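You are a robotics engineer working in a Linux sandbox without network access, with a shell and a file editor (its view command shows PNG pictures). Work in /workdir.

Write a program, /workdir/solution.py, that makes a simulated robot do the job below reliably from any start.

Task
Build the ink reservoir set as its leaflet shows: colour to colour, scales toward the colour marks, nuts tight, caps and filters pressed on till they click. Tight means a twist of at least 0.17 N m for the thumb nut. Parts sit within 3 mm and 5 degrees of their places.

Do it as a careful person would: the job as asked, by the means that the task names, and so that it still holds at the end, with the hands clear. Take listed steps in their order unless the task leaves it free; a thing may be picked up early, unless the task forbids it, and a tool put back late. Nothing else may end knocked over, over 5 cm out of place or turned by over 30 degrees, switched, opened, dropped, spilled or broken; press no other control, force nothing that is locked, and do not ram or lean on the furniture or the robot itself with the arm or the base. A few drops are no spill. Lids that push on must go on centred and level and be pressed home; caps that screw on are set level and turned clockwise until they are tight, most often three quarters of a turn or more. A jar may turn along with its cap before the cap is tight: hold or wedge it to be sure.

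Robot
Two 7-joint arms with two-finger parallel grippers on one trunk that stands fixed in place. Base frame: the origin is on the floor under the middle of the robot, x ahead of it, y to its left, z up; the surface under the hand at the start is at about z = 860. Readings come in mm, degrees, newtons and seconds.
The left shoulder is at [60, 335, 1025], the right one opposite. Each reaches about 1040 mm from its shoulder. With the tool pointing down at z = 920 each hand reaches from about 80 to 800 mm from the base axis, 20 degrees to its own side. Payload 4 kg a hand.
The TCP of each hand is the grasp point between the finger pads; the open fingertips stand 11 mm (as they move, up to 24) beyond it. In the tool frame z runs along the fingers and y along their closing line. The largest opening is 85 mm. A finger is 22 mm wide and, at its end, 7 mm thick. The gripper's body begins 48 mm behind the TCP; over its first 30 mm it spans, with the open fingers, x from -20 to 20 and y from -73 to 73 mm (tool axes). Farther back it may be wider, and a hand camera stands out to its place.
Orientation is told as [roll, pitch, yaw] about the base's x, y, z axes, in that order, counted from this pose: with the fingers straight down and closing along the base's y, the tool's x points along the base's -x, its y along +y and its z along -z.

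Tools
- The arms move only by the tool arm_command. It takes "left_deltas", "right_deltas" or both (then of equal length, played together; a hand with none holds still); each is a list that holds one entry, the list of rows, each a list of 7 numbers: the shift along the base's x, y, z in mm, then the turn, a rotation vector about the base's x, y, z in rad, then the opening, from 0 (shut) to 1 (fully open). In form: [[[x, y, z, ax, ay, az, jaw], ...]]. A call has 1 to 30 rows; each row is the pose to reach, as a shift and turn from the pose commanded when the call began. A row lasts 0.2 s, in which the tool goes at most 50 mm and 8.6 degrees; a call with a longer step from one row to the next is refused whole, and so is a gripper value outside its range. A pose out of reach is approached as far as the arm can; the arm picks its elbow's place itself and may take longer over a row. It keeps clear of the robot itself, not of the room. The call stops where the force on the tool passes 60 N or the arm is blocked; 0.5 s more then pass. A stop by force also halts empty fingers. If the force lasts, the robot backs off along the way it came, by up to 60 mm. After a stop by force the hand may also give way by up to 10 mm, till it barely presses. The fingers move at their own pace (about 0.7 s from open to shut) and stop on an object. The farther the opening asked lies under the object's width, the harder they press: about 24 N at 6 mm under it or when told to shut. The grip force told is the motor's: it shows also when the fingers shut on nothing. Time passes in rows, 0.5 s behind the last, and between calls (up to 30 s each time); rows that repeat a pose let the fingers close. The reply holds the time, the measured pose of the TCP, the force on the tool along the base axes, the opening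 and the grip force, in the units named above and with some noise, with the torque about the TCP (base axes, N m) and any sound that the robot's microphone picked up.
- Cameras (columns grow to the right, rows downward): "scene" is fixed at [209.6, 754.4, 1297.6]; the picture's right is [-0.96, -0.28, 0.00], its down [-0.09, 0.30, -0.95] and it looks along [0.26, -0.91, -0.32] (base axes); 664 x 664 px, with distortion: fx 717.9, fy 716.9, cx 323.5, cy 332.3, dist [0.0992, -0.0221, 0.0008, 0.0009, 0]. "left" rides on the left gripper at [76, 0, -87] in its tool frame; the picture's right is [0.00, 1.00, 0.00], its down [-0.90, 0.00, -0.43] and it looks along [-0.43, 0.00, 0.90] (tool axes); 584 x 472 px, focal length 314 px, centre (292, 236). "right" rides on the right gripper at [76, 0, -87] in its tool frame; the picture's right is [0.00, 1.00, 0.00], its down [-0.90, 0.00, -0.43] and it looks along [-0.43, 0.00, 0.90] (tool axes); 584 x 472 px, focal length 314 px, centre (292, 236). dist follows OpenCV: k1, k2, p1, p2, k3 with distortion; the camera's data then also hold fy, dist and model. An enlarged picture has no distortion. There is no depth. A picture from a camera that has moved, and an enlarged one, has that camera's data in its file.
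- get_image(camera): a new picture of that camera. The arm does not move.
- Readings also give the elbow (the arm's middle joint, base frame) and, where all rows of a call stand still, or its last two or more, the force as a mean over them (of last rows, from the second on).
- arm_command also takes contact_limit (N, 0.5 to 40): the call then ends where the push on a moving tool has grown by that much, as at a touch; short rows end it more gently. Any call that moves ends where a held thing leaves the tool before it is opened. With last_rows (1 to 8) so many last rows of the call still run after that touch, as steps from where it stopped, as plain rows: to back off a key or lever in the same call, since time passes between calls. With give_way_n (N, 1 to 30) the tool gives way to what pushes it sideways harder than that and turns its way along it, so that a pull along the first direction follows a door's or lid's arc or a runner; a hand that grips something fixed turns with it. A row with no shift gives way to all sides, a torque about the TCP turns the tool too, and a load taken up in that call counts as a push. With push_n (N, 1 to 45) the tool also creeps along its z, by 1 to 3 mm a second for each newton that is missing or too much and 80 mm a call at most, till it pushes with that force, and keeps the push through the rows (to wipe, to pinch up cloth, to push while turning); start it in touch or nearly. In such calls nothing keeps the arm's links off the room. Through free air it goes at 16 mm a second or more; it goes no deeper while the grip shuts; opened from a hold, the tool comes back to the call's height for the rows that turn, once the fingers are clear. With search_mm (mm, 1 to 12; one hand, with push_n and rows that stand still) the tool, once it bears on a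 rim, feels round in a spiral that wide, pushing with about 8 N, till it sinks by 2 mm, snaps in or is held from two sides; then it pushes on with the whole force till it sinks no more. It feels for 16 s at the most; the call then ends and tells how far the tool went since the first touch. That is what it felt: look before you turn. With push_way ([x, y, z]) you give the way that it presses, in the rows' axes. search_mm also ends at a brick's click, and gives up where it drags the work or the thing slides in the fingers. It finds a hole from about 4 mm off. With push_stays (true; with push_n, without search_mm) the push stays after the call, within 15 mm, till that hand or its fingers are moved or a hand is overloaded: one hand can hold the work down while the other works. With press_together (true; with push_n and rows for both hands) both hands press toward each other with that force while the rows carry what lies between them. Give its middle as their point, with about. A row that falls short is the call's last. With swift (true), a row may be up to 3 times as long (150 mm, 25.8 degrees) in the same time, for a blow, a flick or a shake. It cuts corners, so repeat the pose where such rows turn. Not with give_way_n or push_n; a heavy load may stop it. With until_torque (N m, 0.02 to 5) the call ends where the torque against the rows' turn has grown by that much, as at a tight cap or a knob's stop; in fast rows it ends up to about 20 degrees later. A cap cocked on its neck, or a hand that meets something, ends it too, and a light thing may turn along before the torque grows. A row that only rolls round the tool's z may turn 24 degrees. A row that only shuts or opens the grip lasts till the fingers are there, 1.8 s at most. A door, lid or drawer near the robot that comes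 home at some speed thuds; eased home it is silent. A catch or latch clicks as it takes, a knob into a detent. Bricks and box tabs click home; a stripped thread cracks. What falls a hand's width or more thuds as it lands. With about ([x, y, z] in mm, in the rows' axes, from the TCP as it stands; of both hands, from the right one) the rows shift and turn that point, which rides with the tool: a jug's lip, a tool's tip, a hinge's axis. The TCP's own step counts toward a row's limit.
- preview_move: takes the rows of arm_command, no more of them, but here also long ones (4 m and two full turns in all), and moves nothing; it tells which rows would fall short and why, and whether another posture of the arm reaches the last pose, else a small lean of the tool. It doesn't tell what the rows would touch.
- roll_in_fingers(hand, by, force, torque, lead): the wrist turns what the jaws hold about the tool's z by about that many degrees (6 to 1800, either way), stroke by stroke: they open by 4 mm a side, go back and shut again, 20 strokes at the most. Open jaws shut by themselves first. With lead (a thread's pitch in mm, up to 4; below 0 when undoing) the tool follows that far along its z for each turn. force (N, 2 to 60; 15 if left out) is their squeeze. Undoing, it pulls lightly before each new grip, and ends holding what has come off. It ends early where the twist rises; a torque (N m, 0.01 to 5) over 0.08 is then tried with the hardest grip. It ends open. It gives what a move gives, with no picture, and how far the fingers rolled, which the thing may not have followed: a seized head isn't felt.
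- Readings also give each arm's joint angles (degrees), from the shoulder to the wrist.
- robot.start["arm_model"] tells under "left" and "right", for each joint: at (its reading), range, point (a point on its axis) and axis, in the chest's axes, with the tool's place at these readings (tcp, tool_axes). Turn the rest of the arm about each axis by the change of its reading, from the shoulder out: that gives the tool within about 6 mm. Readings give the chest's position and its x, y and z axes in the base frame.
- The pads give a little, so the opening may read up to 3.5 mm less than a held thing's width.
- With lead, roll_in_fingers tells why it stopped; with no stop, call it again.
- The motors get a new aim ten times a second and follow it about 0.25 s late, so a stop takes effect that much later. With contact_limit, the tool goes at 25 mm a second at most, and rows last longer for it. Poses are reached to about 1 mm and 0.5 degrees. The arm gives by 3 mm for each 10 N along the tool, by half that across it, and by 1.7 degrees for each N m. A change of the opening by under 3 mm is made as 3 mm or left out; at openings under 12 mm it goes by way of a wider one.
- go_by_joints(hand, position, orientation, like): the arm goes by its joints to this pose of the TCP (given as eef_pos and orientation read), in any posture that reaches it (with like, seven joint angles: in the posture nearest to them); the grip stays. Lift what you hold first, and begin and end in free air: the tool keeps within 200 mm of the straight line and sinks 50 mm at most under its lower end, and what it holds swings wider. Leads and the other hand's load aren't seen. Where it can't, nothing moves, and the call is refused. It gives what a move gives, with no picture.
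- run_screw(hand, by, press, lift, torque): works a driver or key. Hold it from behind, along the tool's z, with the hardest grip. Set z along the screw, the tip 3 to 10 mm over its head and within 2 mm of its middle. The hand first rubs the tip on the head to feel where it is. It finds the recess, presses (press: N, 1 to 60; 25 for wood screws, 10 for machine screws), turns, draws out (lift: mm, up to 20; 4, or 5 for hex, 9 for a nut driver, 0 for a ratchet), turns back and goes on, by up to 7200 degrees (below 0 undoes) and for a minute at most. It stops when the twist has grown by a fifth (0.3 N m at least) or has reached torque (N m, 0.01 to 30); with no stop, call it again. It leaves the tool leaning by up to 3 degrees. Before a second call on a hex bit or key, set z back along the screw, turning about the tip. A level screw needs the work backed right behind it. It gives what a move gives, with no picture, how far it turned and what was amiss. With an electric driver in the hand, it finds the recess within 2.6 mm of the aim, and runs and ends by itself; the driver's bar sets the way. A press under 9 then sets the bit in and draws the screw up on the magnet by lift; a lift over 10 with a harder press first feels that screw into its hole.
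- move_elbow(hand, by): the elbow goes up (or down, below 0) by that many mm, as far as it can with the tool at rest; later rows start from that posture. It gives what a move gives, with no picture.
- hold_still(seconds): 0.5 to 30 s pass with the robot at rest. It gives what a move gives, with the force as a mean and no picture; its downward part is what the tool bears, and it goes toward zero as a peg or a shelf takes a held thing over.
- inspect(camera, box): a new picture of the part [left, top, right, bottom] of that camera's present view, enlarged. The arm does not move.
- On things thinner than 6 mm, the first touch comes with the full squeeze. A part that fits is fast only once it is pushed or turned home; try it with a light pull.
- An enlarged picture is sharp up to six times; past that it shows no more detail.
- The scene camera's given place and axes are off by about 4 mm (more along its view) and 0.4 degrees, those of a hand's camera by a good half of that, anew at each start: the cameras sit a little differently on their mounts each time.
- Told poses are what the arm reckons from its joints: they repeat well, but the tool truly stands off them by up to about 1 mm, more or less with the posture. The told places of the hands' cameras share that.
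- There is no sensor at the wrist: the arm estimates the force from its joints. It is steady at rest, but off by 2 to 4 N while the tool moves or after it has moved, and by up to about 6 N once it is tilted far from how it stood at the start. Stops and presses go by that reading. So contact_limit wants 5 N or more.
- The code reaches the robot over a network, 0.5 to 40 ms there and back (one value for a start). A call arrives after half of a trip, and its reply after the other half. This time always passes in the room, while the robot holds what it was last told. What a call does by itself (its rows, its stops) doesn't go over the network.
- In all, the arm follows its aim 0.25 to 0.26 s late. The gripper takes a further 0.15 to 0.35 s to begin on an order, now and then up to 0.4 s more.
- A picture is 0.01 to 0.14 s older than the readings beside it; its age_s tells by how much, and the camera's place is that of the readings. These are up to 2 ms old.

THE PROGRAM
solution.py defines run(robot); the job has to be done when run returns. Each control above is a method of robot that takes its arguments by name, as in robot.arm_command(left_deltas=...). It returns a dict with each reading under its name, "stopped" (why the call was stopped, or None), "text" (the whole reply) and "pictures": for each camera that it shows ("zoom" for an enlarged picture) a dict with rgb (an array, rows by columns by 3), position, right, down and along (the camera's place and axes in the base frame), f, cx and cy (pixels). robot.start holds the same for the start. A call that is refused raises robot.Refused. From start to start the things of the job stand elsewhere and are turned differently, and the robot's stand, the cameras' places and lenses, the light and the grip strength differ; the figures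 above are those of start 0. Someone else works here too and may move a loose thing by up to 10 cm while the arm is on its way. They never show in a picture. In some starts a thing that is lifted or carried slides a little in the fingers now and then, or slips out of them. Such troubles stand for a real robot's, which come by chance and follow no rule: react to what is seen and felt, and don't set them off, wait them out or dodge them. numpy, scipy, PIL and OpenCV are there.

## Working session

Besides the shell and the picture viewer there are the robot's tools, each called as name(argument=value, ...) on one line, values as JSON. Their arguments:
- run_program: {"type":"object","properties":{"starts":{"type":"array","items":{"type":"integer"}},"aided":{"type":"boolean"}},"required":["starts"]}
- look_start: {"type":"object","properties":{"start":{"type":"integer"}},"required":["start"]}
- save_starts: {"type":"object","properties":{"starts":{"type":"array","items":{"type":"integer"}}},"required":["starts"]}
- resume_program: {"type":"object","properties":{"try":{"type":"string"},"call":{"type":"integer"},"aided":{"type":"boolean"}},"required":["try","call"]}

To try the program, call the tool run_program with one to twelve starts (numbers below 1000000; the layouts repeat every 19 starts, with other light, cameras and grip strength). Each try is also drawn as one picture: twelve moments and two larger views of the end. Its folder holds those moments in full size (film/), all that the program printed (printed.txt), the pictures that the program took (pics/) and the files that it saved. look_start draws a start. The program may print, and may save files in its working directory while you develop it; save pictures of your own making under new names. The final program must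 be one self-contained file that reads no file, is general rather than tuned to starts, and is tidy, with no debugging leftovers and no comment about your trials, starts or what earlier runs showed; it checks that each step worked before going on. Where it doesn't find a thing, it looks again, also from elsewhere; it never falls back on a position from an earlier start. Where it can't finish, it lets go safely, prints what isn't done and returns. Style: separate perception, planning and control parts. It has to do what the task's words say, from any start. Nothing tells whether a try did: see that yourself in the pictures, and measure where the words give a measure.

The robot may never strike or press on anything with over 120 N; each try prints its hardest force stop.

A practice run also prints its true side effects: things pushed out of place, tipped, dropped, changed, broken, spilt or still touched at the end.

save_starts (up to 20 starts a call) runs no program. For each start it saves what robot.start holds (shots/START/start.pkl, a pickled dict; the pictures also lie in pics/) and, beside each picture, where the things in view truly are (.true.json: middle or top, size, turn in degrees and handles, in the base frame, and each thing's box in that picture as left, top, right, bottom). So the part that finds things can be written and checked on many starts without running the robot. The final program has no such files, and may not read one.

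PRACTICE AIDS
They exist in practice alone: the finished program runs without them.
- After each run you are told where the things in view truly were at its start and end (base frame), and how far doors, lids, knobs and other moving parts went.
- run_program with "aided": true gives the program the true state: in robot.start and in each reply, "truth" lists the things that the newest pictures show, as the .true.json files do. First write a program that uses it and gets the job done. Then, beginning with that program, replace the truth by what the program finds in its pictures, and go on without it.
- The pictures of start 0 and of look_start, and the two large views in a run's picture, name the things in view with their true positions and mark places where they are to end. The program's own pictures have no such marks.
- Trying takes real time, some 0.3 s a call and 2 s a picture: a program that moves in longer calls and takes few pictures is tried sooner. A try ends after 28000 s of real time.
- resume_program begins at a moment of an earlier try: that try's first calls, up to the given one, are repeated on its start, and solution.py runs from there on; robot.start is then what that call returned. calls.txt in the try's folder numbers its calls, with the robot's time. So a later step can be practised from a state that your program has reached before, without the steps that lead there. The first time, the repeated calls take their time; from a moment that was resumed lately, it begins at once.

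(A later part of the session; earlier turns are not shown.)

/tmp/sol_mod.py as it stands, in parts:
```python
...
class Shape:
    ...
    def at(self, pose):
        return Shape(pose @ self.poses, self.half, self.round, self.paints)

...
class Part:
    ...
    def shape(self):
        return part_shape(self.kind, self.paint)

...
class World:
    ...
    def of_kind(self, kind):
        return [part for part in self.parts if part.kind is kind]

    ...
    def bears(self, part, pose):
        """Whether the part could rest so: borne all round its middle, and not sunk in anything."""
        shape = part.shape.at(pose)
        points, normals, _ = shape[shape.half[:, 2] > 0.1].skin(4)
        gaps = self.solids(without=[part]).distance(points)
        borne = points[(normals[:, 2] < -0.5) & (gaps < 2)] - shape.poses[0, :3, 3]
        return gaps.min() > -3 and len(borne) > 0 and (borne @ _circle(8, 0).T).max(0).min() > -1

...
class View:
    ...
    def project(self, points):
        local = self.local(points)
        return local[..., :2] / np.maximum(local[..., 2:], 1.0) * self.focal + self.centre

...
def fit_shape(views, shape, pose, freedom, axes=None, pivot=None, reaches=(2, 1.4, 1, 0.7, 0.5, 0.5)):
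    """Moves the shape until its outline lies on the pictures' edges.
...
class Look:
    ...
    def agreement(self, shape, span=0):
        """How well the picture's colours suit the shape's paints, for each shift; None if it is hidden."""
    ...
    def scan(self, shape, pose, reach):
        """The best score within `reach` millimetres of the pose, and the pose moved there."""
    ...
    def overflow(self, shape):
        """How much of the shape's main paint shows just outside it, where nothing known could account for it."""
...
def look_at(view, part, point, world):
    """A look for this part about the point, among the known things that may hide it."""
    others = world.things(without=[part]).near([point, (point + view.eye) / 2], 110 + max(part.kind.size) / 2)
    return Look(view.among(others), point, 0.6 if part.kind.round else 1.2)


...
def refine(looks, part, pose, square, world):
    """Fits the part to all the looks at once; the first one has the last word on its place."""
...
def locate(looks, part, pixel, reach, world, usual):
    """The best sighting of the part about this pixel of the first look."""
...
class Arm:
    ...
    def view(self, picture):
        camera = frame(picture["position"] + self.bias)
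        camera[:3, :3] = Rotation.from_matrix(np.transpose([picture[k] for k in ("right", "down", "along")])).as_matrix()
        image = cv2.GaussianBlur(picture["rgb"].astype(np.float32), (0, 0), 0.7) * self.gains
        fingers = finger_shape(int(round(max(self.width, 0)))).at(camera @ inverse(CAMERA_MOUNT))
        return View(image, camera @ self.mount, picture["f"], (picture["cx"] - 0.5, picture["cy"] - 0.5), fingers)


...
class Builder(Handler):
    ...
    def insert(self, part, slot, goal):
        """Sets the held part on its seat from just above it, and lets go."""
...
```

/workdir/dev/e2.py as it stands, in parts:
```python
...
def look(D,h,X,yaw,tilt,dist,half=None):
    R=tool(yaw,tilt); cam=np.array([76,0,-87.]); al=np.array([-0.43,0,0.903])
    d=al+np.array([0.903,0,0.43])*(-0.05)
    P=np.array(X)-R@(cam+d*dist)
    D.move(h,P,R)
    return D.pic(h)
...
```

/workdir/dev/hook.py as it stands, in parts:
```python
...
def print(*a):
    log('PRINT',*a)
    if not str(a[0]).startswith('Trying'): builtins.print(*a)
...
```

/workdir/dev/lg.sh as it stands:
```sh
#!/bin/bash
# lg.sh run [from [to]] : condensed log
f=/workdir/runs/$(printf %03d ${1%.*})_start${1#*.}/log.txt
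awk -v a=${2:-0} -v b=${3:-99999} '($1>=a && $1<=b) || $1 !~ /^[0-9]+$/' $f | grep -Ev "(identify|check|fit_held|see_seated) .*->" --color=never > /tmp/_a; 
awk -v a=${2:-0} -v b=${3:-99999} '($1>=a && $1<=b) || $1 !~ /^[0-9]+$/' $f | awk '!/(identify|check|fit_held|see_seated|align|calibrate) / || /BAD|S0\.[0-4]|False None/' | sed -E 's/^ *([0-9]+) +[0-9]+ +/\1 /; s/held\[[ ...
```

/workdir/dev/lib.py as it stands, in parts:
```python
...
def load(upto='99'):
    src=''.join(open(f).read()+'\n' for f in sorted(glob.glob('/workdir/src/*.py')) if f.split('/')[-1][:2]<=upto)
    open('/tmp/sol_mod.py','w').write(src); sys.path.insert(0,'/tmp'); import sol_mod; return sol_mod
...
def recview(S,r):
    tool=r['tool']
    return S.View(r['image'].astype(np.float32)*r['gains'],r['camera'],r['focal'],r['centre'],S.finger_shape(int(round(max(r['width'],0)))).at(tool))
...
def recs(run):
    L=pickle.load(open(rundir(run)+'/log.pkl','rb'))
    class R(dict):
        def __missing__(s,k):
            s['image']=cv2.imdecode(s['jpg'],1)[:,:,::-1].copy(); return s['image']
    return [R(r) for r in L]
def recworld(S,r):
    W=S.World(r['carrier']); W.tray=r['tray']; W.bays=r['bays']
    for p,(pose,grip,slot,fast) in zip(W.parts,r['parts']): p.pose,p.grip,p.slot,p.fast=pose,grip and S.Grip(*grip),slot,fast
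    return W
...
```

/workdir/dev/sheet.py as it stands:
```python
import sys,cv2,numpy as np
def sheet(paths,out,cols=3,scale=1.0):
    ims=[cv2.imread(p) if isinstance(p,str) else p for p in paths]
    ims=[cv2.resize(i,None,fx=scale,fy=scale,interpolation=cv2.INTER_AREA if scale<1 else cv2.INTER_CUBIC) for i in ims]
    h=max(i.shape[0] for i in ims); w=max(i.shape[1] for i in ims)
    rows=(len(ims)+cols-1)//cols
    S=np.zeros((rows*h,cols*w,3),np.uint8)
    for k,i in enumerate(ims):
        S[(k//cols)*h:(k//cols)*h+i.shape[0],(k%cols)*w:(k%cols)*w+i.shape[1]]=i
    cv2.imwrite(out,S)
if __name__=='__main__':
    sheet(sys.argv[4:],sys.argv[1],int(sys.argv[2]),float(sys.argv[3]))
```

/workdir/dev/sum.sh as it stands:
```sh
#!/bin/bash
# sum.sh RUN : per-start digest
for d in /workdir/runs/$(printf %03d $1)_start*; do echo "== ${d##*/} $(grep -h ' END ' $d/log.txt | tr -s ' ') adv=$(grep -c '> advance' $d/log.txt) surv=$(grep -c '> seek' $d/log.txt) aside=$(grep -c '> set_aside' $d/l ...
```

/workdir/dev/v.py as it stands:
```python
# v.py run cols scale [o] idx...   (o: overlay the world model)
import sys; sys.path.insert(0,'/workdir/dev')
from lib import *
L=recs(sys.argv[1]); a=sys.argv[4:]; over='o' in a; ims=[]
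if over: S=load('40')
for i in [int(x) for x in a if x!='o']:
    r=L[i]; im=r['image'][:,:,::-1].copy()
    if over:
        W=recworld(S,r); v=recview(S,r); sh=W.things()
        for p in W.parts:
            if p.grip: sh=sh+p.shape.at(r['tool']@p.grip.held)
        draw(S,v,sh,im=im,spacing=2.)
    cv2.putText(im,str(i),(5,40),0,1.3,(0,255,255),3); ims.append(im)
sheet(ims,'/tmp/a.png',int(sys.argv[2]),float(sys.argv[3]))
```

run_program(starts=[6,11,12,15,16,17], aided=true)

```text
start 6: the program ran to its end; ended at 847 s after 626 calls; force stops 0; side effects: none; picture: runs/028_start6/film.png
truly, at the start (base frame, mm): port seal middle [409.0, -133.0, 865.0], turned 78.0 degrees; black reservoir middle [616.0, 135.0, 910.0], turned -96.0 degrees; port seal middle [688.0, 37.0, 865.0], turned -152.0 degrees; blue reservoir middle [489.0, 148.0, 910.0], turned -74.0 degrees; port seal middle [561.0, 172.0, 871.0], turned 17.0 degrees; pink reservoir middle [632.0, 209.0, 910.0], turned -43.0 degrees; port seal middle [637.0, -337.0, 871.0], turned -105.0 degrees; yellow reservoir middle [399.0, 198.0, 904.0], turned 177.0 degrees; strap bar middle [461.0, -50.0, 878.0], turned -90.0 degrees; thumb nut middle [555.0, -325.0, 873.0], turned 26.0 degrees; thumb nut middle [595.0, -227.0, 873.0], turned 61.0 degrees; black filler cap middle [499.0, 40.0, 873.0], turned -1.0 degrees; blue filler cap middle [520.0, -176.0, 873.0], turned -44.0 degrees; pink filler cap middle [450.0, -332.0, 873.0], turned 110.0 degrees; yellow filler cap middle [687.0, -158.0, 867.0], turned 1.0 degrees; black vent filter middle [443.0, -295.0, 876.0], turned -21.0 degrees
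truly, at the end (base frame, mm): port seal middle [354.0, -140.0, 869.0], turned -180.0 degrees; black reservoir middle [616.0, 135.0, 910.0], turned -96.0 degrees; port seal middle [604.0, -25.0, 876.0], turned -59.0 degrees; blue reservoir middle [489.0, 148.0, 910.0], turned -74.0 degrees; port seal middle [604.0, 25.0, 876.0], turned -56.0 degrees; pink reservoir middle [632.0, 209.0, 910.0], turned -43.0 degrees; port seal middle [595.0, -335.0, 871.0], turned -104.0 degrees; yellow reservoir middle [399.0, 198.0, 904.0], turned 177.0 degrees; strap bar middle [304.0, 32.0, 864.0], turned -90.0 degrees; thumb nut middle [555.0, -325.0, 873.0], turned 26.0 degrees; thumb nut middle [595.0, -227.0, 873.0], turned 61.0 degrees; black filler cap middle [499.0, 40.0, 873.0], turned -1.0 degrees; blue filler cap middle [520.0, -176.0, 873.0], turned -44.0 degrees; pink filler cap middle [450.0, -332.0, 873.0], turned 110.0 degrees; yellow filler cap middle [687.0, -158.0, 867.0], turned 1.0 degrees; black vent filter middle [443.0, -295.0, 876.0], turned -21.0 degrees
Giving up: a port seal will not go to its place.
Not done: 2 x port seal.
Not done: 4 x reservoir.
Not done: 1 x strap bar.
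Not done: 2 x thumb nut.
Not done: 4 x filler cap.
Not done: 4 x vent filter.

start 11: the program ran to its end; ended at 1499 s after 1056 calls; force stops 0; side effects: none; picture: runs/028_start11/film.png
truly, at the start (base frame, mm): port seal middle [643.0, -239.0, 871.0], turned -52.0 degrees; black reservoir middle [518.0, -127.0, 910.0], turned -107.0 degrees; port seal middle [687.0, 29.0, 865.0], turned -39.0 degrees; blue reservoir middle [498.0, 148.0, 910.0], turned 2.0 degrees; port seal middle [688.0, -83.0, 865.0], turned 51.0 degrees; pink reservoir middle [616.0, 215.0, 910.0], turned -88.0 degrees; port seal middle [542.0, 159.0, 871.0], turned 66.0 degrees; yellow reservoir middle [692.0, 119.0, 904.0], turned -180.0 degrees; strap bar middle [461.0, -50.0, 878.0], turned -90.0 degrees; thumb nut middle [650.0, -291.0, 873.0], turned 92.0 degrees; thumb nut middle [510.0, -215.0, 873.0], turned 151.0 degrees; black filler cap middle [455.0, -326.0, 873.0], turned -123.0 degrees; blue filler cap middle [505.0, 78.0, 873.0], turned 142.0 degrees; pink filler cap middle [585.0, -215.0, 873.0], turned 68.0 degrees; yellow filler cap middle [404.0, -265.0, 867.0], turned -18.0 degrees; black vent filter middle [451.0, -278.0, 876.0], turned 175.0 degrees
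truly, at the end (base frame, mm): black reservoir middle [604.0, 26.0, 915.0], turned -90.0 degrees; blue reservoir middle [604.0, -25.0, 915.0], turned -90.0 degrees; pink reservoir middle [604.0, -75.0, 915.0], turned -90.0 degrees; yellow reservoir middle [604.0, -124.0, 915.0], turned -90.0 degrees; strap bar middle [607.0, -49.0, 947.0], turned 90.0 degrees; thumb nut middle [608.0, 66.0, 958.0], turned 62.0 degrees; thumb nut middle [608.0, -166.0, 958.0], turned 120.0 degrees; black filler cap middle [588.0, 26.0, 950.0], turned -94.0 degrees; blue filler cap middle [587.0, -25.0, 950.0], turned 142.0 degrees; pink filler cap middle [588.0, -75.0, 950.0], turned 159.0 degrees; yellow filler cap middle [588.0, -124.0, 950.0], turned -19.0 degrees; black vent filter middle [624.0, 26.0, 962.0], turned 174.0 degrees; blue vent filter middle [624.0, -25.0, 962.0], turned 79.0 degrees; pink vent filter middle [624.0, -74.0, 962.0], turned 76.0 degrees; yellow vent filter middle [624.0, -124.0, 962.0], turned 131.0 degrees; folded teal t-shirt middle [561.0, -495.0, 891.0], turned -89.0 degrees

start 12: the program ran to its end; ended at 718 s after 337 calls; force stops 0; side effects: none; picture: runs/028_start12/film.png
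truly, at the start (base frame, mm): port seal middle [741.0, 14.0, 865.0], turned -133.0 degrees; black reservoir middle [626.0, 26.0, 910.0], turned 153.0 degrees; port seal middle [494.0, 146.0, 871.0], turned 123.0 degrees; blue reservoir middle [526.0, 28.0, 910.0], turned 44.0 degrees; port seal middle [731.0, -447.0, 868.0], turned -36.0 degrees; pink reservoir middle [666.0, 115.0, 910.0], turned -88.0 degrees; port seal middle [452.0, -350.0, 865.0], turned 77.0 degrees; yellow reservoir middle [556.0, 115.0, 910.0], turned -84.0 degrees; strap bar middle [511.0, -150.0, 878.0], turned -90.0 degrees; thumb nut middle [740.0, -82.0, 867.0], turned 1.0 degrees; thumb nut middle [451.0, -123.0, 867.0], turned -109.0 degrees; black filler cap middle [592.0, -422.0, 873.0], turned -92.0 degrees; blue filler cap middle [572.0, -286.0, 873.0], turned 89.0 degrees; pink filler cap middle [704.0, -315.0, 873.0], turned -95.0 degrees; yellow filler cap middle [534.0, -350.0, 873.0], turned -13.0 degrees; black vent filter middle [573.0, -253.0, 876.0], turned -97.0 degrees
truly, at the end (base frame, mm): port seal middle [654.0, -174.0, 876.0], turned -130.0 degrees; black reservoir middle [626.0, 26.0, 910.0], turned 153.0 degrees; blue reservoir middle [526.0, 28.0, 910.0], turned 44.0 degrees; port seal middle [731.0, -447.0, 868.0], turned -36.0 degrees; pink reservoir middle [666.0, 115.0, 910.0], turned -88.0 degrees; port seal middle [654.0, -75.0, 876.0], turned -16.0 degrees; yellow reservoir middle [556.0, 115.0, 910.0], turned -84.0 degrees; strap bar middle [511.0, -150.0, 878.0], turned -90.0 degrees; thumb nut middle [740.0, -82.0, 867.0], turned 1.0 degrees; thumb nut middle [451.0, -123.0, 867.0], turned -109.0 degrees; black filler cap middle [592.0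, -422.0, 873.0], turned -92.0 degrees; blue filler cap middle [572.0, -286.0, 873.0], turned 89.0 degrees; pink filler cap middle [704.0, -315.0, 873.0], turned -95.0 degrees; yellow filler cap middle [534.0, -350.0, 873.0], turned -13.0 degrees; black vent filter middle [573.0, -253.0, 876.0], turned -97.0 degrees; blue vent filter middle [741.0, -259.0, 870.0], turned 67.0 degrees
Giving up: a port seal will not go to its place.
Not done: 1 x port seal.
Not done: 4 x reservoir.
Not done: 1 x strap bar.
Not done: 2 x thumb nut.
Not done: 4 x filler cap.
Not done: 4 x vent filter.

start 15: the program ran to its end; ended at 607 s after 334 calls; force stops 0; side effects: none; picture: runs/028_start15/film.png
truly, at the start (base frame, mm): port seal middle [690.0, 202.0, 865.0], turned 105.0 degrees; black reservoir middle [616.0, 135.0, 910.0], turned -96.0 degrees; port seal middle [403.0, 110.0, 865.0], turned -36.0 degrees; blue reservoir middle [484.0, 132.0, 910.0], turned -116.0 degrees; port seal middle [686.0, -242.0, 865.0], turned 115.0 degrees; pink reservoir middle [616.0, 215.0, 910.0], turned -88.0 degrees; port seal middle [681.0, -177.0, 868.0], turned -130.0 degrees; yellow reservoir middle [506.0, 215.0, 910.0], turned -84.0 degrees; strap bar middle [461.0, -50.0, 878.0], turned -90.0 degrees; thumb nut middle [655.0, -346.0, 873.0], turned -138.0 degrees; thumb nut middle [459.0, -221.0, 873.0], turned -42.0 degrees; black filler cap middle [512.0, 19.0, 873.0], turned 130.0 degrees; blue filler cap middle [565.0, -230.0, 873.0], turned 124.0 degrees; pink filler cap middle [609.0, -306.0, 873.0], turned -102.0 degrees; yellow filler cap middle [534.0, -333.0, 873.0], turned 28.0 degrees; black vent filter middle [678.0, -99.0, 870.0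], turned -141.0 degrees
truly, at the end (base frame, mm): port seal middle [604.0, -25.0, 876.0], turned 176.0 degrees; black reservoir middle [616.0, 135.0, 910.0], turned -96.0 degrees; port seal middle [604.0, 25.0, 876.0], turned -126.0 degrees; blue reservoir middle [484.0, 132.0, 910.0], turned -116.0 degrees; port seal middle [604.0, -76.0, 876.0], turned 27.0 degrees; pink reservoir middle [616.0, 215.0, 910.0], turned -88.0 degrees; port seal middle [681.0, -177.0, 868.0], turned -130.0 degrees; yellow reservoir middle [506.0, 215.0, 910.0], turned -84.0 degrees; strap bar middle [461.0, -50.0, 878.0], turned -90.0 degrees; thumb nut middle [655.0, -346.0, 873.0], turned -138.0 degrees; thumb nut middle [459.0, -221.0, 873.0], turned -41.0 degrees; black filler cap middle [512.0, 19.0, 873.0], turned 130.0 degrees; blue filler cap middle [565.0, -230.0, 873.0], turned 125.0 degrees; pink filler cap middle [609.0, -306.0, 873.0], turned -102.0 degrees; yellow filler cap middle [534.0, -333.0, 873.0], turned 28.0 degrees; black vent filter middle [303.0, 40.0, 870.0], turned -126.0 degrees
Giving up: a port seal will not go to its place.
Not done: 1 x port seal.
Not done: 4 x reservoir.
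Not done: 1 x strap bar.
Not done: 2 x thumb nut.
Not done: 4 x filler cap.
Not done: 4 x vent filter.

start 16: the program ran to its end; ended at 1544 s after 1325 calls; force stops 0; side effects: none; picture: runs/028_start16/film.png
truly, at the start (base frame, mm): port seal middle [719.0, -296.0, 871.0], turned 22.0 degrees; black reservoir middle [716.0, 85.0, 910.0], turned -96.0 degrees; port seal middle [618.0, -75.0, 871.0], turned -90.0 degrees; blue reservoir middle [630.0, 78.0, 910.0], turned 98.0 degrees; port seal middle [597.0, -181.0, 871.0], turned 6.0 degrees; pink reservoir middle [716.0, 165.0, 910.0], turned -88.0 degrees; port seal middle [637.0, -189.0, 871.0], turned 158.0 degrees; yellow reservoir middle [613.0, 139.0, 910.0], turned -98.0 degrees; strap bar middle [561.0, -100.0, 878.0], turned -90.0 degrees; thumb nut middle [717.0, -365.0, 873.0], turned 178.0 degrees; thumb nut middle [506.0, -121.0, 867.0], turned 140.0 degrees; black filler cap middle [580.0, -376.0, 873.0], turned -10.0 degrees; blue filler cap middle [620.0, -335.0, 873.0], turned 155.0 degrees; pink filler cap middle [629.0, -143.0, 873.0], turned 147.0 degrees; yellow filler cap middle [665.0, -380.0, 873.0], turned -64.0 degrees; black vent filter middle [782.0, -324.0, 870.0], turned 149.0 degrees
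truly, at the end (base frame, mm): strap bar middle [455.0, 82.0, 864.0], turned -90.0 degrees; thumb nut middle [506.0, -121.0, 867.0], turned 140.0 degrees; black filler cap middle [580.0, -376.0, 873.0], turned -10.0 degrees; blue filler cap middle [620.0, -335.0, 873.0], turned 155.0 degrees; blue vent filter middle [542.0, -389.0, 876.0], turned -2.0 degrees; pink vent filter middle [502.0, -200.0, 870.0], turned -55.0 degrees; yellow vent filter middle [405.0, -8.0, 870.0], turned -144.0 degrees; folded teal t-shirt middle [661.0, -544.0, 891.0], turned -89.0 degrees; folded teal t-shirt middle [671.0, -540.0, 870.0], turned -91.0 degrees; teal t-shirt middle [658.0, 330.0, 882.0], its own corners (two of the hem, then the upper outer ends) [[607.0, 307.0, 863.0], [662.0, 336.0, 862.0], [690.0, 268.0, 861.0], [614.0, 445.0, 861.0]], the middle of its top edge [703.0, 365.0, 862.0], 22% lying open
Giving up: a strap bar will not go to its place.
Not done: 1 x strap bar.
Not done: 2 x thumb nut.
Not done: 4 x filler cap.
Not done: 4 x vent filter.

start 17: the program ran to its end; ended at 1381 s after 893 calls; force stops 0; side effects: rs cap blue is still touched; picture: runs/028_start17/film.png
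truly, at the start (base frame, mm): port seal middle [438.0, 141.0, 871.0], turned 179.0 degrees; black reservoir middle [616.0, 135.0, 910.0], turned -96.0 degrees; port seal middle [409.0, 84.0, 865.0], turned -39.0 degrees; blue reservoir middle [506.0, 135.0, 910.0], turned -92.0 degrees; port seal middle [521.0, 52.0, 871.0], turned 7.0 degrees; pink reservoir middle [635.0, 221.0, 910.0], turned -96.0 degrees; port seal middle [436.0, -252.0, 871.0], turned -107.0 degrees; yellow reservoir middle [506.0, 215.0, 910.0], turned -84.0 degrees; strap bar middle [461.0, -50.0, 878.0], turned -90.0 degrees; thumb nut middle [689.0, -333.0, 867.0], turned -19.0 degrees; thumb nut middle [452.0, -342.0, 873.0], turned -150.0 degrees; black filler cap middle [378.0, -20.0, 867.0], turned 94.0 degrees; blue filler cap middle [687.0, -281.0, 867.0], turned 47.0 degrees; pink filler cap middle [688.0, -96.0, 867.0], turned -111.0 degrees; yellow filler cap middle [653.0, -221.0, 873.0], turned -154.0 degrees; black vent filter middle [499.0, -164.0, 876.0], turned -112.0 degrees
truly, at the end (base frame, mm): black reservoir middle [603.0, 24.0, 915.0], turned -90.0 degrees; blue reservoir middle [604.0, -25.0, 915.0], turned -90.0 degrees; pink reservoir middle [603.0, -75.0, 915.0], turned -90.0 degrees; yellow reservoir middle [604.0, -125.0, 915.0], turned -90.0 degrees; strap bar middle [608.0, -49.0, 947.0], turned 90.0 degrees; thumb nut middle [607.0, 66.0, 958.0], turned -29.0 degrees; thumb nut middle [607.0, -166.0, 958.0], turned 115.0 degrees; black filler cap middle [378.0, -20.0, 867.0], turned 94.0 degrees; blue filler cap middle [687.0, -281.0, 867.0], turned 47.0 degrees; pink filler cap middle [587.0, -75.0, 950.0], turned -109.0 degrees; yellow filler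 cap middle [588.0, -125.0, 950.0], turned -138.0 degrees; black vent filter middle [499.0, -164.0, 876.0], turned -112.0 degrees; blue vent filter middle [402.0, -162.0, 870.0], turned 126.0 degrees; pink vent filter middle [506.0, -265.0, 876.0], turned 43.0 degrees; yellow vent filter middle [629.0, -321.0, 876.0], turned 151.0 degrees; reservoir set leaflet middle [831.0, -275.0, 1082.0], turned -90.0 degrees
Giving up: a filler cap will not go to its place.
Could not withdraw: there is no way to carry the blue filler cap.
Could not withdraw: there is no way to carry the blue filler cap.
Not done: 2 x filler cap.
Not done: 4 x vent filter.
```

```bash
cd /workdir; pkill -f "sleep 60"; sort -k2 -n /tmp/mem.txt | tail -2; dev/sum.sh 28 5
```

```text
04:45:35 1834 330912 python3.13 327316 python3.13 327272 python3.13
04:43:35 1875 330132 python3.13 327008 python3.13 325624 python3.13
== 028_start11 1056 1499 END real 1477 s adv=25 surv=2 aside=0 press=0
      4 STOP stopped in row 5 (right hand): it sank and bears again, or is held from two sides
      1 TXT heard: thud
      1 STOP stopped in row 12 (right hand): the held thing left the tool
      1 STOP stopped in row 1 (left hand): the held thing left the tool
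      1 PRINT Trying again: the strap bar cannot be set down as it is held.
== 028_start12  337 718 END real 852 s adv=30 surv=0 aside=27 press=0
     26 PRINT Trying again: there is no way to take the port seal.
      1 PRINT Not done: 4 x vent filter.
      1 PRINT Not done: 4 x reservoir.
      1 PRINT Not done: 4 x filler cap.
      1 PRINT Not done: 2 x thumb nut.
== 028_start15  334 607 END real 740 s adv=30 surv=0 aside=28 press=0
     26 PRINT Trying again: there is no way to take the port seal.
      1 PRINT Not done: 4 x vent filter.
      1 PRINT Not done: 4 x reservoir.
      1 PRINT Not done: 4 x filler cap.
      1 PRINT Not done: 2 x thumb nut.
== 028_start16 1325 1544 END real 1366 s adv=41 surv=1 aside=32 press=0
      2 PRINT Trying again: the fingers did not get the port seal right.
      1 STOP stopped in row 1 (right hand): the held thing left the tool
      1 PRINT Not done: 4 x vent filter.
      1 PRINT Not done: 4 x filler cap.
      1 PRINT Not done: 2 x thumb nut.
== 028_start17  893 1381 END real 1428 s adv=17 surv=0 aside=1 press=0
     28 PRINT Trying again: there is no way to carry the blue filler cap.
      2 PRINT Could not withdraw: there is no way to carry the blue filler cap.
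      1 PRINT Trying again: the strap bar does not go on.
      1 PRINT Not done: 4 x vent filter.
      1 PRINT Not done: 2 x filler cap.
== 028_start6  626 847 END real 837 s adv=29 surv=2 aside=21 press=0
      8 STOP stopped in row 1 (right hand): the held thing left the tool
      6 PRINT Trying again: there is no way to take the port seal.
      4 PRINT Trying again: the fingers did not get the port seal right.
      1 STOP stopped in row 4 (right hand): the held thing left the tool
      1 STOP stopped in row 2 (right hand): the held thing left the tool
```

```bash
cd /workdir; dev/lg.sh 28.6 90 420 | grep -v "lower\|> advance\|> set_aside" | cut -c1-140 | head -60
```

```text
94 identify [401,190.7,906] -> None yellow reservoir [395.9,197.1,858.8]^1.2 err[-3.6,-1.4,-1.7] tilt0 BAD #55 (3.8s)
107 check strap bar -> True [458.3,-46.2,866.1]^0 n1 err[-2.7,3.8,-7.9] tilt0 BAD #65 
110 plan port seal -> T7.4 left 10 pick[688,37,889,0,-10,0] place[604,24,900,90,-10,0]  (12.9s)
110 plan port seal -> T4.5 left 0 pick[561,173,894,165,0,0] place[604,26,899,90,0,0]  (5.3s)
139 plan port seal -> T7.8 left 10 pick[688,37,889,0,-10,0] place[604,-25,900,90,-10,0]  (5.9s)
139 plan port seal -> T6.3 left 0 pick[406,-133,888,180,0,0] place[604,-21,899,90,0,0]  (3.6s)
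139 plan port seal -> T4.6 right 0 pick[637,-337,894,-270,0,0] place[604,-24,899,-270,0,0]  
146 check port seal -> False None n0  #78 
147 plan port seal -> T8 right 10 pick[685,37,888,0,-10,0] place[604,-28,899,-270,-10,0]  (13.3s)
147 plan port seal -> T6.3 right 0 pick[406,-133,888,0,0,0] place[604,-21,899,-90,0,0]  (8.4s)
160 PRINT Trying again: the fingers did not get the port seal right.
160 plan port seal -> T8 right 10 pick[685,37,888,0,-10,0] place[604,-28,899,-270,-10,0]  (6.8s)
191 > seek port seal
198 check strap bar -> True [466,-47.4,866]^0 n1 err[5,2.6,-8] tilt0 BAD #93 (3.1s)
199 plan port seal -> T5.9 right 0 pick[406,-133,888,-180,0,0] place[604,-77,898,-90,0,0]  (3.6s)
206 check strap bar -> True [459.4,-52,866]^0 n1 err[-1.6,-2,-8] tilt0 BAD #97 (4.3s)
216 STOP stopped in row 4 (right hand): the held thing left the tool
216 PRINT Trying again: the right arm was stopped in row 4 (right hand): the held thing left the tool; the commanded pose is now the measure
216 > seek port seal
222 check strap bar -> True [465.9,-51.8,866]^0 n1 err[4.9,-1.8,-8] tilt0 BAD #101 (4.0s)
223 > free port seal
223 plan port seal -> None  
223 plan strap bar -> T1.5 right 0 pick[466,-52,893,-270,0,0] place[304,41,887,-270,0,0]  
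229 check strap bar -> True [461,-40.4,868.8]^2.2 n1 err[0,9.7,-5.2] tilt0 BAD #103 
231 > free port seal
231 plan port seal -> None  
231 plan strap bar -> T0.5 right 0 pick[461,-39,895,-270,2,0] place[304,41,886,-270,0,0]  
236 check strap bar -> True [461,-41.1,870.7]^1.5 n1 err[0,9,-3.3] tilt0 BAD #106 
242 fit_held strap bar -> S0.62 [-0.2,0.1,25.8]^0.1 err[0.1,8.9,-3.7] tilt0 BAD w16.1 #108 
242 > put_down strap bar T0.5 right 0 pick[461,-39,895,-270,2,0] place[304,41,886,-270,0,0]
244 fit_held strap bar -> S0.67 [-0.1,-0,25.3]^0.8 err[-0.1,8.8,-2.6] tilt0 BAD w16.1 #109 
246 fit_held strap bar -> S0.55 [-0.5,0.5,25.3]^2 err[0.1,9.5,-3.1] tilt2 BAD w16.1 #110 
248 fit_held strap bar -> S0.69 [-0.6,-0.1,23.1]^3.9 err[0.4,9.5,-0.5] tilt1 BAD w16.1 #111 
250 fit_held strap bar -> S0.61 [-0.6,0,23.1]^3.8 err[0.5,8.6,-1.5] tilt2 BAD w16.1 #112 
252 fit_held strap bar -> S0.62 [-0.6,-0,23]^3.4 err[0.6,9.2,-1.2] tilt2 BAD w16.1 #113 
260 > free port seal
260 plan port seal -> None  
269 PRINT Trying again: there is no way to take the port seal.
269 plan port seal -> T6.5 right 0 pick[595,-337,894,-255,0,0] place[604,-74,898,-270,0,0]  (5.7s)
284 PRINT Trying again: the fingers did not get the port seal right.
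284 > free port seal
284 plan port seal -> None  
293 PRINT Trying again: there is no way to take the port seal.
293 > free port seal
293 plan port seal -> T13.1 left 55 pick[400,-110,889,7,-35,0] place[321,-220,885,30,55,0]  
302 identify [590,-327.2,873] -> None port seal [597.2,-336.4,866]^0 err[3.2,-1.4,-0] tilt0 BAD #126 
302 plan port seal -> T6 right 0 pick[597,-336,894,-270,0,0] place[604,-74,898,-270,0,0]  (4.2s)
310 plan port seal -> T6.6 right 0 pick[593,-332,894,-60,0,0] place[604,-77,898,-270,0,0]  (8.2s)
324 STOP stopped in row 1 (right hand): the held thing left the tool
326 STOP stopped in row 2 (right hand): the held thing left the tool
326 PRINT Trying again: the right arm was stopped in row 2 (right hand): the held thing left the tool; the commanded pose is now the measure
326 > put_down port seal
327 PRINT Trying again: the port seal has slipped out of the fingers.
327 > free port seal
327 plan port seal -> None  
334 PRINT Trying again: there is no way to take the port seal.
334 > free port seal
334 plan port seal -> None  
339 PRINT Trying again: there is no way to take the port seal.
339 plan port seal -> T6.6 right 0 pick[595,-336,894,-75,0,0] place[604,-74,898,-270,0,0]  (8.9s)
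```

```bash
cd /workdir; for f in runs/02[458]_start*/log.txt; do echo "${f:5:12} $(grep -h 'fit_held port seal' $f | grep -o ' w[0-9.]*' | uniq | tr -d '\n' | cut -c1-100)"; done; awk '($1>=147 && $1<=160)|| ($1>=199 && $1<=222)' runs/028_start6/log.txt | sed -E 's/^ *([0-9]+) +[0-9]+ +/\1 /; s/\.0([],^ ])/\1/g; s/, /,/g' | cut -c1-150
```

```text
024_start0/l  w16.4 w16.1 w16.4 w16.1
024_start1/l  w15.9 w16.3 w15.9
024_start2/l  w16.0 w16.4
024_start3/l  w16.0 w16.3 w16.0
025_start10/  w16.0 w16.3 w16.0
025_start11/ 
025_start12/ 
025_start13/  w16.8 w15.9 w16.4
025_start15/  w16.0
025_start16/ 
025_start17/  w16.4 w16.1 w16.4 w16.1
025_start18/  w16.3 w16.7 w16.3 w16.0 w16.7
025_start3/l  w16.3 w16.0 w16.3
025_start4/l  w16.0 w16.3 w17.3 w16.3
025_start5/l  w16.4 w15.9 w16.4
025_start6/l 
028_start11/  w16.4 w16.1 w17.2 w16.1
028_start12/  w16.5 w15.9 w16.5
028_start15/  w16.0 w16.4 w16.7
028_start16/  w16.0 w16.3 w16.0
028_start17/  w16.7 w16.4 w16.1
028_start6/l  w16.3 w16.1 w16.8 w16.1 w16.3 w20.4 w16.3 w16.1
147 > advance port seal [blue,pink,yellow]
147 plan port seal -> T8 right held[0.7,0,28.4]^10 pick[685,37,888,0,-10,0] place[604,-28,899,-270,-10,0]  (13.3s)
147 plan port seal -> T6.3 right held[-3,0,27.5]^0 pick[406,-133,888,0,0,0] place[604,-21,899,-90,0,0]  (8.4s)
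153 check port seal -> True [409.5,-132.7,860.1]^0 n3 err[0.5,0.3,0] tilt0 #80 
155 check yellow vent filter -> True [402.6,-226,860.1]^0 n2  #82 
156 lower 887.6 10 -> 0 at[406.7,-132.7,887.6]^0.1 w27.1 F2.9 T-0.17 
160 PRINT Trying again: the fingers did not get the port seal right.
160 > advance port seal [blue,pink,yellow]
160 plan port seal -> T8 right held[0.7,0,28.4]^10 pick[685,37,888,0,-10,0] place[604,-28,899,-270,-10,0]  (6.8s)
199 identify [408.9,-132.5,867] -> None port seal [408.9,-132.6,860]^0 err[-0.1,0.4,-0] tilt0 #94 
199 plan port seal -> T5.9 right held[3,0,27.5]^0 pick[406,-133,888,-180,0,0] place[604,-77,898,-90,0,0]  (3.6s)
204 check port seal -> True [408.7,-132.3,860]^0 n2 err[-0.3,0.7,-0] tilt0 #95 
206 check strap bar -> True [459.4,-52,866]^0 n1 err[-1.6,-2,-8] tilt0 BAD #97 (4.3s)
210 lower 887.5 10 -> 0.2 at[406.4,-131.1,887.7]^0.1 w26.9 F0.2 T-0.22 
213 fit_held port seal -> S0.66 [1.4,0,27.5]^0 err[-0.1,1,0.5] tilt1 w16.1 #98 
215 fit_held port seal -> S0.79 [1.4,-0.2,27.3]^0 err[0.3,0.1,0.2] tilt1 w16.1 #99 
216 STOP stopped in row 4 (right hand): the held thing left the tool
216 PRINT Trying again: the right arm was stopped in row 4 (right hand): the held thing left the tool; the commanded pose is now the measured one.
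216 > advance port seal [pink,yellow]
216 > seek port seal
222 check strap bar -> True [465.9,-51.8,866]^0 n1 err[4.9,-1.8,-8] tilt0 BAD #101 (4.0s)
```

```bash
cd /workdir; sed -n 156,161p runs/028_start6/calls.txt; grep -h -B3 "did not get" runs/028_start6/log.txt runs/028_start16/log.txt | grep lower | cut -c1-140; python3 - <<'E'
import sys; sys.path.insert(0,'dev')
from lib import *
L=recs('28.6')
for i,r in enumerate(L):
    if r['truth'] and (r['stack'] and r['stack'][-1] in('check','fit_held','advance') or 1) and 150<r['call']<345:
        ts=[(t['centre'],t['tilt']) for t in r['truth'] if t['name']=='port seal' and abs(t['centre'][0]-604)>1]
        if ts!=globals().get('old'): print(i,r['call'],r['width'],ts); old=ts
E
python3 dev/v.py 28.6 4 0.6 o 80 98 99 65 93 97 103 106
```

```text
156 206.7 s arm_command
157 208.0 s arm_command
158 208.7 s arm_command
159 209.8 s arm_command
160 210.7 s arm_command
161 218.0 s arm_command
 156  207    lower 887.6 10 -> 0.0 at[406.7, -132.7, 887.6]^0.1 w27.1 F2.9 T-0.17 
 280  366    lower 894.4 10 -> -0.2 at[594.0, -334.9, 894.2]^1.3 w27.1 F2.2 T-0.1 
 349  469    lower 893.5 10 -> -0.1 at[594.5, -335.7, 893.4]^0.1 w26.9 F-0.1 T-0.12 
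 392  550    lower 893.5 10 -> -0.2 at[594.8, -334.0, 893.3]^0.1 w27.1 F0.9 T-0.03 
 108  169    lower 894.4 10 -> -0.4 at[618.9, -78.4, 894.0]^10.0 w27.2 F1.3 T0.14 
 215  292    lower 893.8 10 -> -0.0 at[618.9, -73.3, 893.8]^0.4 w26.5 F0.7 T0.12 
80 153 27.1 [([409.0, -133.0, 865.0], 0), ([594.0, -335.0, 871.0], 0)]
83 166 27.6 [([409.0, -133.0, 865.0], 0), ([688.0, 37.0, 865.0], 0), ([594.0, -335.0, 871.0], 0)]
85 174 16.1 [([409.0, -133.0, 865.0], 0), ([688.0, 38.0, 865.0], 1), ([594.0, -335.0, 871.0], 0)]
86 176 16.1 [([409.0, -133.0, 865.0], 0), ([688.0, 38.0, 906.0], 1), ([594.0, -335.0, 871.0], 0)]
87 178 16.1 [([409.0, -133.0, 865.0], 0), ([581.0, -34.0, 907.0], 1), ([594.0, -335.0, 871.0], 0)]
88 180 16.1 [([409.0, -133.0, 865.0], 0), ([594.0, -335.0, 871.0], 0)]
98 213 16.1 [([408.0, -132.0, 865.0], 1), ([594.0, -335.0, 871.0], 0)]
99 215 16.1 [([407.0, -131.0, 897.0], 1), ([594.0, -335.0, 871.0], 0)]
100 221 84.7 [([413.0, -109.0, 869.0], 90), ([594.0, -335.0, 871.0], 0)]
134 325 16.8 [([413.0, -109.0, 869.0], 90), ([595.0, -335.0, 871.0], 0)]
```

View /tmp/a.png

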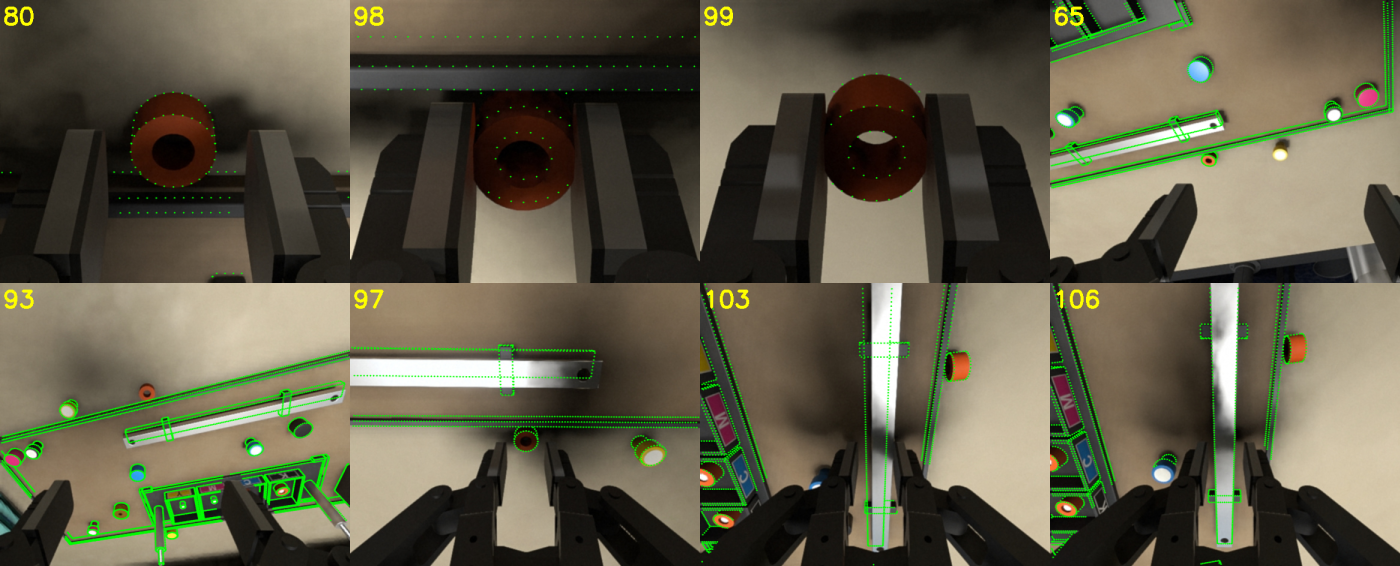

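```bash
cd /workdir; grep -h calibrate runs/028_start*/log.txt | cut -c1-100; grep -h "strap bar" runs/028_start6/log.txt | head -4 | cut -c1-140; cat > /tmp/t.py <<'E'
import sys,time; sys.path.insert(0,'/workdir/dev')
from lib import *
S=load(); np.set_printoptions(precision=2,suppress=True)
L=recs('28.6')
true=recworld(S,L[65]).of_kind(S.BAR)[0].pose; print(true[:3,3])
for i in (65,93,97,103,106):
    r=L[i]; W=recworld(S,r); p=W.of_kind(S.BAR)[0]; p.pose=true; look=S.look_at(recview(S,r),p,p.middle,W)
    s=S.refine([look],p,look.scan(p.shape,true,4).pose,True,W); l=S.locate([look],p,look.view.project(p.middle),12,W,True)
    f=S.fit_shape([look.view],p.shape,s.pose,(1,1,0,0,0,0),reaches=(1.2,.7,.5))
    print(i,'stay',np.array(s[:2]),s.pose[:3,3],'sup %.2f'%f.support,look.agreement(p.shape.at(s.pose)),look.overflow(p.shape.at(s.pose)),'locate',np.array(l[:2]),l.pose[:3,3],W.bears(p,l.pose),W.bears(p,s.pose))
E
python3 /tmp/t.py
```

```text
  15   21  calibrate left -> [604.5, -49.5, 871.0]^0.0  (12.9s)
  28   43  calibrate right -> [604.3, -50.0, 871.0]^0.0  (14.4s)
  18   33  calibrate left -> [653.0, -148.5, 870.9]^0.0  (19.2s)
  32   57  calibrate right -> [652.7, -148.2, 871.0]^0.0  (16.1s)
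  15   22  calibrate left -> [603.3, -49.4, 871.0]^0.0  (13.2s)
  28   46  calibrate right -> [604.7, -49.4, 871.0]^0.0  (15.8s)
  19   30  calibrate left -> [705.2, -98.9, 871.2]^0.0  (18.4s)
  34   56  calibrate right -> [704.4, -99.5, 871.0]^0.0  (16.0s)
  15   23  calibrate left -> [603.1, -49.5, 871.0]^0.0  (14.8s)
  28   46  calibrate right -> [602.7, -50.7, 871.0]^0.0  (14.5s)
  15   21  calibrate left -> [604.2, -49.4, 871.0]^0.0  (13.2s)
  28   44  calibrate right -> [604.1, -49.4, 871.0]^0.0  (14.6s)
 107  115    check strap bar -> True [458.3, -46.2, 866.1]^0.0 n1 err[-2.7, 3.8, -7.9] tilt0 BAD #65 
 198  260      check strap bar -> True [466.0, -47.4, 866.0]^0.0 n1 err[5.0, 2.6, -8.0] tilt0 BAD #93 (3.1s)
 206  274    check strap bar -> True [459.4, -52.0, 866.0]^0.0 n1 err[-1.6, -2.0, -8.0] tilt0 BAD #97 (4.3s)
 222  293      check strap bar -> True [465.9, -51.8, 866.0]^0.0 n1 err[4.9, -1.8, -8.0] tilt0 BAD #101 (4.0s)
[463.96 -45.25 866.08]
65 stay [0.74 5.57] [458.26 -46.17 866.08] sup 0.87 [[0.61]] 0.12696032832014206 locate [0.74 5.57] [458.26 -46.16 866.08] True True
93 stay [0.65 5.21] [466.   -51.63 866.08] sup 0.78 [[0.59]] 0.1653038769860059 locate [0.65 5.19] [466.06 -43.92 866.04] True True
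97 stay [0.59 3.75] [459.47 -42.62 866.08] sup 0.59 [[1.]] 0.2363593970299946 locate [0.66 4.25] [459.43 -52.   866.04] True True
103 stay [0.6  3.81] [461.1  -43.32 866.08] sup 0.60 [[0.94]] 0.1330816574704869 locate [0.59 3.8 ] [461.11 -43.25 866.04] True True
106 stay [0.72 4.65] [460.9  -38.58 866.08] sup 0.72 [[0.95]] 0.10191107433179819 locate [0.71 4.63] [460.89 -38.53 866.04] True True
```

```bash
cd /workdir; dev/lg.sh 28.16 | grep -n -m1 "advance strap bar"; dev/lg.sh 28.16 | awk '/advance strap bar/{c++} c>=1' | grep -v "lower\|> advance\|> set_aside" | head -14; echo; dev/lg.sh 28.11 | awk '/advance strap bar/{c++} c>=1' | head -14; echo;  awk '/advance strap bar/{c++} c>=1' runs/028_start17/log.txt | head -34 | sed -E 's/^ *([0-9]+) +[0-9]+ +/\1 /; s/\.0([],^ ])/\1/g; s/, /,/g' | cut -c1-150
```

```text
72:440 > advance strap bar [0]
440 plan strap bar -> None  
440 > free strap bar
440 plan strap bar -> T1.5 right 0 pick[565,-96,894,-270,0,0] place[456,82,888,-270,0,0]  
447 check strap bar -> True [561.8,-93.3,866.3]^0 n1 err[0.8,6.7,-7.7] tilt0 BAD #153 (4.1s)
454 fit_held strap bar -> S0.70 [0.1,-0,21.7]^0.6 err[1.4,6.3,-2.7] tilt0 BAD w16 #155 
454 > put_down strap bar T1.5 right 0 pick[565,-96,894,-270,0,0] place[456,82,888,-270,0,0]
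456 fit_held strap bar -> S0.69 [0.2,0.1,23.5]^1.8 err[0.8,6.3,-4.9] tilt0 BAD w16 #156 
458 fit_held strap bar -> S0.70 [0.1,-0.1,23.7]^1.4 err[1,6.1,-4.7] tilt0 BAD w16 #157 
460 fit_held strap bar -> S0.75 [-0.3,-0,19.7]^2.3 err[1.3,6,-0.6] tilt2 BAD w16 #158 
462 fit_held strap bar -> S0.76 [-0.3,-0,20.6]^2 err[0.9,6.9,-2.1] tilt3 BAD w16 #159 
464 fit_held strap bar -> S0.75 [-0.3,-0,20.7]^2 err[1.1,6.6,-1.9] tilt2 BAD w16 #160 
470 plan strap bar -> None  
470 > free strap bar
470 plan strap bar -> T2 right 0 pick[456,76,887,-270,0,0] place[405,-188,888,-270,0,0]  

415 > advance strap bar [0]
415 > seek strap bar
420 plan strap bar -> T2.9 right 0 pick[464,-52,893,-270,0,0] place[608,-49,970,-270,0,0]  
426 check strap bar -> True [461.6,-38.4,868.8]^2.5 n1 err[0.6,11.7,-5.2] tilt0 BAD #148 
427 > advance strap bar [0]
427 plan strap bar -> T2.9 right 0 pick[462,-37,896,-270,2,0] place[608,-49,970,-270,0,0]  
432 check strap bar -> True [461.6,-34.7,868.8]^2.6 n1 err[0.6,15.5,-5.2] tilt0 BAD #150 
437 lower 896 10 -> -0.1 at[461.3,-33.9,895.9]^2.7 w25.2 F-0.8 T0.18 
440 fit_held strap bar -> S0.67 [0.6,0.1,20]^2.3 err[0.3,14.9,1.9] tilt0 BAD w16.1 #152 
440 PRINT Trying again: the strap bar cannot be set down as it is held.
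440 > put_down strap bar
442 fit_held strap bar -> S0.57 [0.8,0.3,17.7]^3.7 err[-0.1,14.9,3.9] tilt0 BAD w16.1 #153 
444 fit_held strap bar -> S0.58 [0.9,-0.2,21.8]^1.5 err[0.2,14.1,2.1] tilt6 BAD w16.1 #154 
446 fit_held strap bar -> S0.62 [0.9,-0.3,24.2]^0.3 err[0.9,14.4,-1.3] tilt4 BAD w16.1 #155 

398 > advance strap bar [0]
398 plan strap bar -> T4 right held[-0,-0,27.3]^0 pick[454,-56,893,-270,0,0] place[607,-49,970,-270,0,0]  
405 check strap bar -> True [460.6,-39.7,868.2]^2.1 n1 err[-0.4,10.5,-5.8] tilt0 BAD #160 
407 check pink filler cap -> True [301.3,40,860]^0 n2 err[-1.7,-1,-0.1] tilt0 #162 
407 > advance strap bar [0]
407 plan strap bar -> T3.2 right held[-0,-0,27.3]^0 pick[461,-39,896,-270,2,0] place[607,-49,970,-270,0,0]  
412 check strap bar -> True [460.2,-39.9,870.4]^1.8 n1 err[-0.8,10.2,-3.6] tilt0 BAD #163 
417 lower 897.7 10 -> -0.4 at[460.5,-39.7,897.3]^2 w25.1 F0.2 T0.05 
420 fit_held strap bar -> S0.62 [0.5,0.4,27.3]^0.7 err[-0.9,8.8,-3.8] tilt0 BAD w16.1 #165 
422 fit_held strap bar -> S0.59 [0.5,0.6,27.7]^0.7 err[-0.5,8.8,-3.7] tilt0 BAD w16.1 #166 
424 fit_held strap bar -> S0.66 [0.5,0.5,27.6]^0.9 err[-0.5,9.9,-3.9] tilt2 BAD w16.1 #167 
426 fit_held strap bar -> S0.63 [0.5,0.6,26.7]^1.1 err[-0.9,9,-3] tilt2 BAD w16.1 #168 
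428 fit_held strap bar -> S0.57 [0.6,0.7,25.5]^1.9 err[-1.3,9,-1.3] tilt2 BAD w16.1 #169 
430 fit_held strap bar -> S0.61 [0.6,0.4,25.2]^2 err[-0.3,9.1,-0.9] tilt4 BAD w16.1 #170 
432 fit_held strap bar -> S0.60 [0.6,0.8,25.4]^1.8 err[-1.5,9.5,-1.4] tilt4 BAD w16.1 #171 
433 align strap bar 0 -> [-0.3,0.7,-0]^0  
438 lower 967.8 10 -> 19.1 at[608.3,-47.4,986.9]^1.8 w16.1 F-0.8 T-0.1 (4.6s)
439 push 10 -> None at[609.2,-50.7,985.9]^2 w16.1 F8 T-0.13 (27.0s)
443 fit_held strap bar -> S0.50 [0.9,0.6,21.6]^4.9 err[-1,9.2,1] tilt0 BAD w16.1 #173 
444 align strap bar 0 -> [0.6,-0.1,0]^0  
449 lower 964.1 10 -> 21.7 at[607.3,-49,985.8]^5.6 w16.1 F0.7 T0.14 (4.5s)
450 push 10 -> None at[608,-52.6,985]^5.9 w16.1 F5.7 T-0.25 (26.8s)
454 fit_held strap bar -> S0.70 [1.3,0.4,24.7]^6.5 err[-0.7,9.2,-2.4] tilt0 BAD w16.1 #175 
455 align strap bar 0 -> [-0.5,-0.1,0]^0  
460 lower 967.2 10 -> 17.8 at[606.7,-49.9,985]^6.8 w16.1 F0.1 T0.05 (4.7s)
461 push 10 -> None at[607.6,-52.6,984.3]^7.1 w16.1 F5.5 T-0.16 (28.6s)
465 fit_held strap bar -> S0.69 [1.2,0.5,23.1]^7.9 err[-1.2,9.2,-2.5] tilt0 BAD w16.1 #177 
465 PRINT Trying again: the strap bar does not go on.
465 > put_down strap bar
467 fit_held strap bar -> S0.70 [1.3,0.5,23.1]^8 err[-1.3,8.9,-2.3] tilt0 BAD w16.1 #178 
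469 fit_held strap bar -> S0.58 [1.3,0.5,23.4]^7.8 err[-0.6,8.2,-2.3] tilt1 BAD w16.1 #179 
471 fit_held strap bar -> S0.58 [1.3,0.5,24.1]^7.3 err[-0.8,8.6,-3] tilt1 BAD w16.1 #180 
475 lower 888 6 -> -0.2 at[353.6,130,887.8]^7.4 w16.1 F-0.1 T0.14 
479 check strap bar -> True [353.2,129.3,860]^0 n1 err[-0.8,5.3,-0] tilt0 BAD #181 
```

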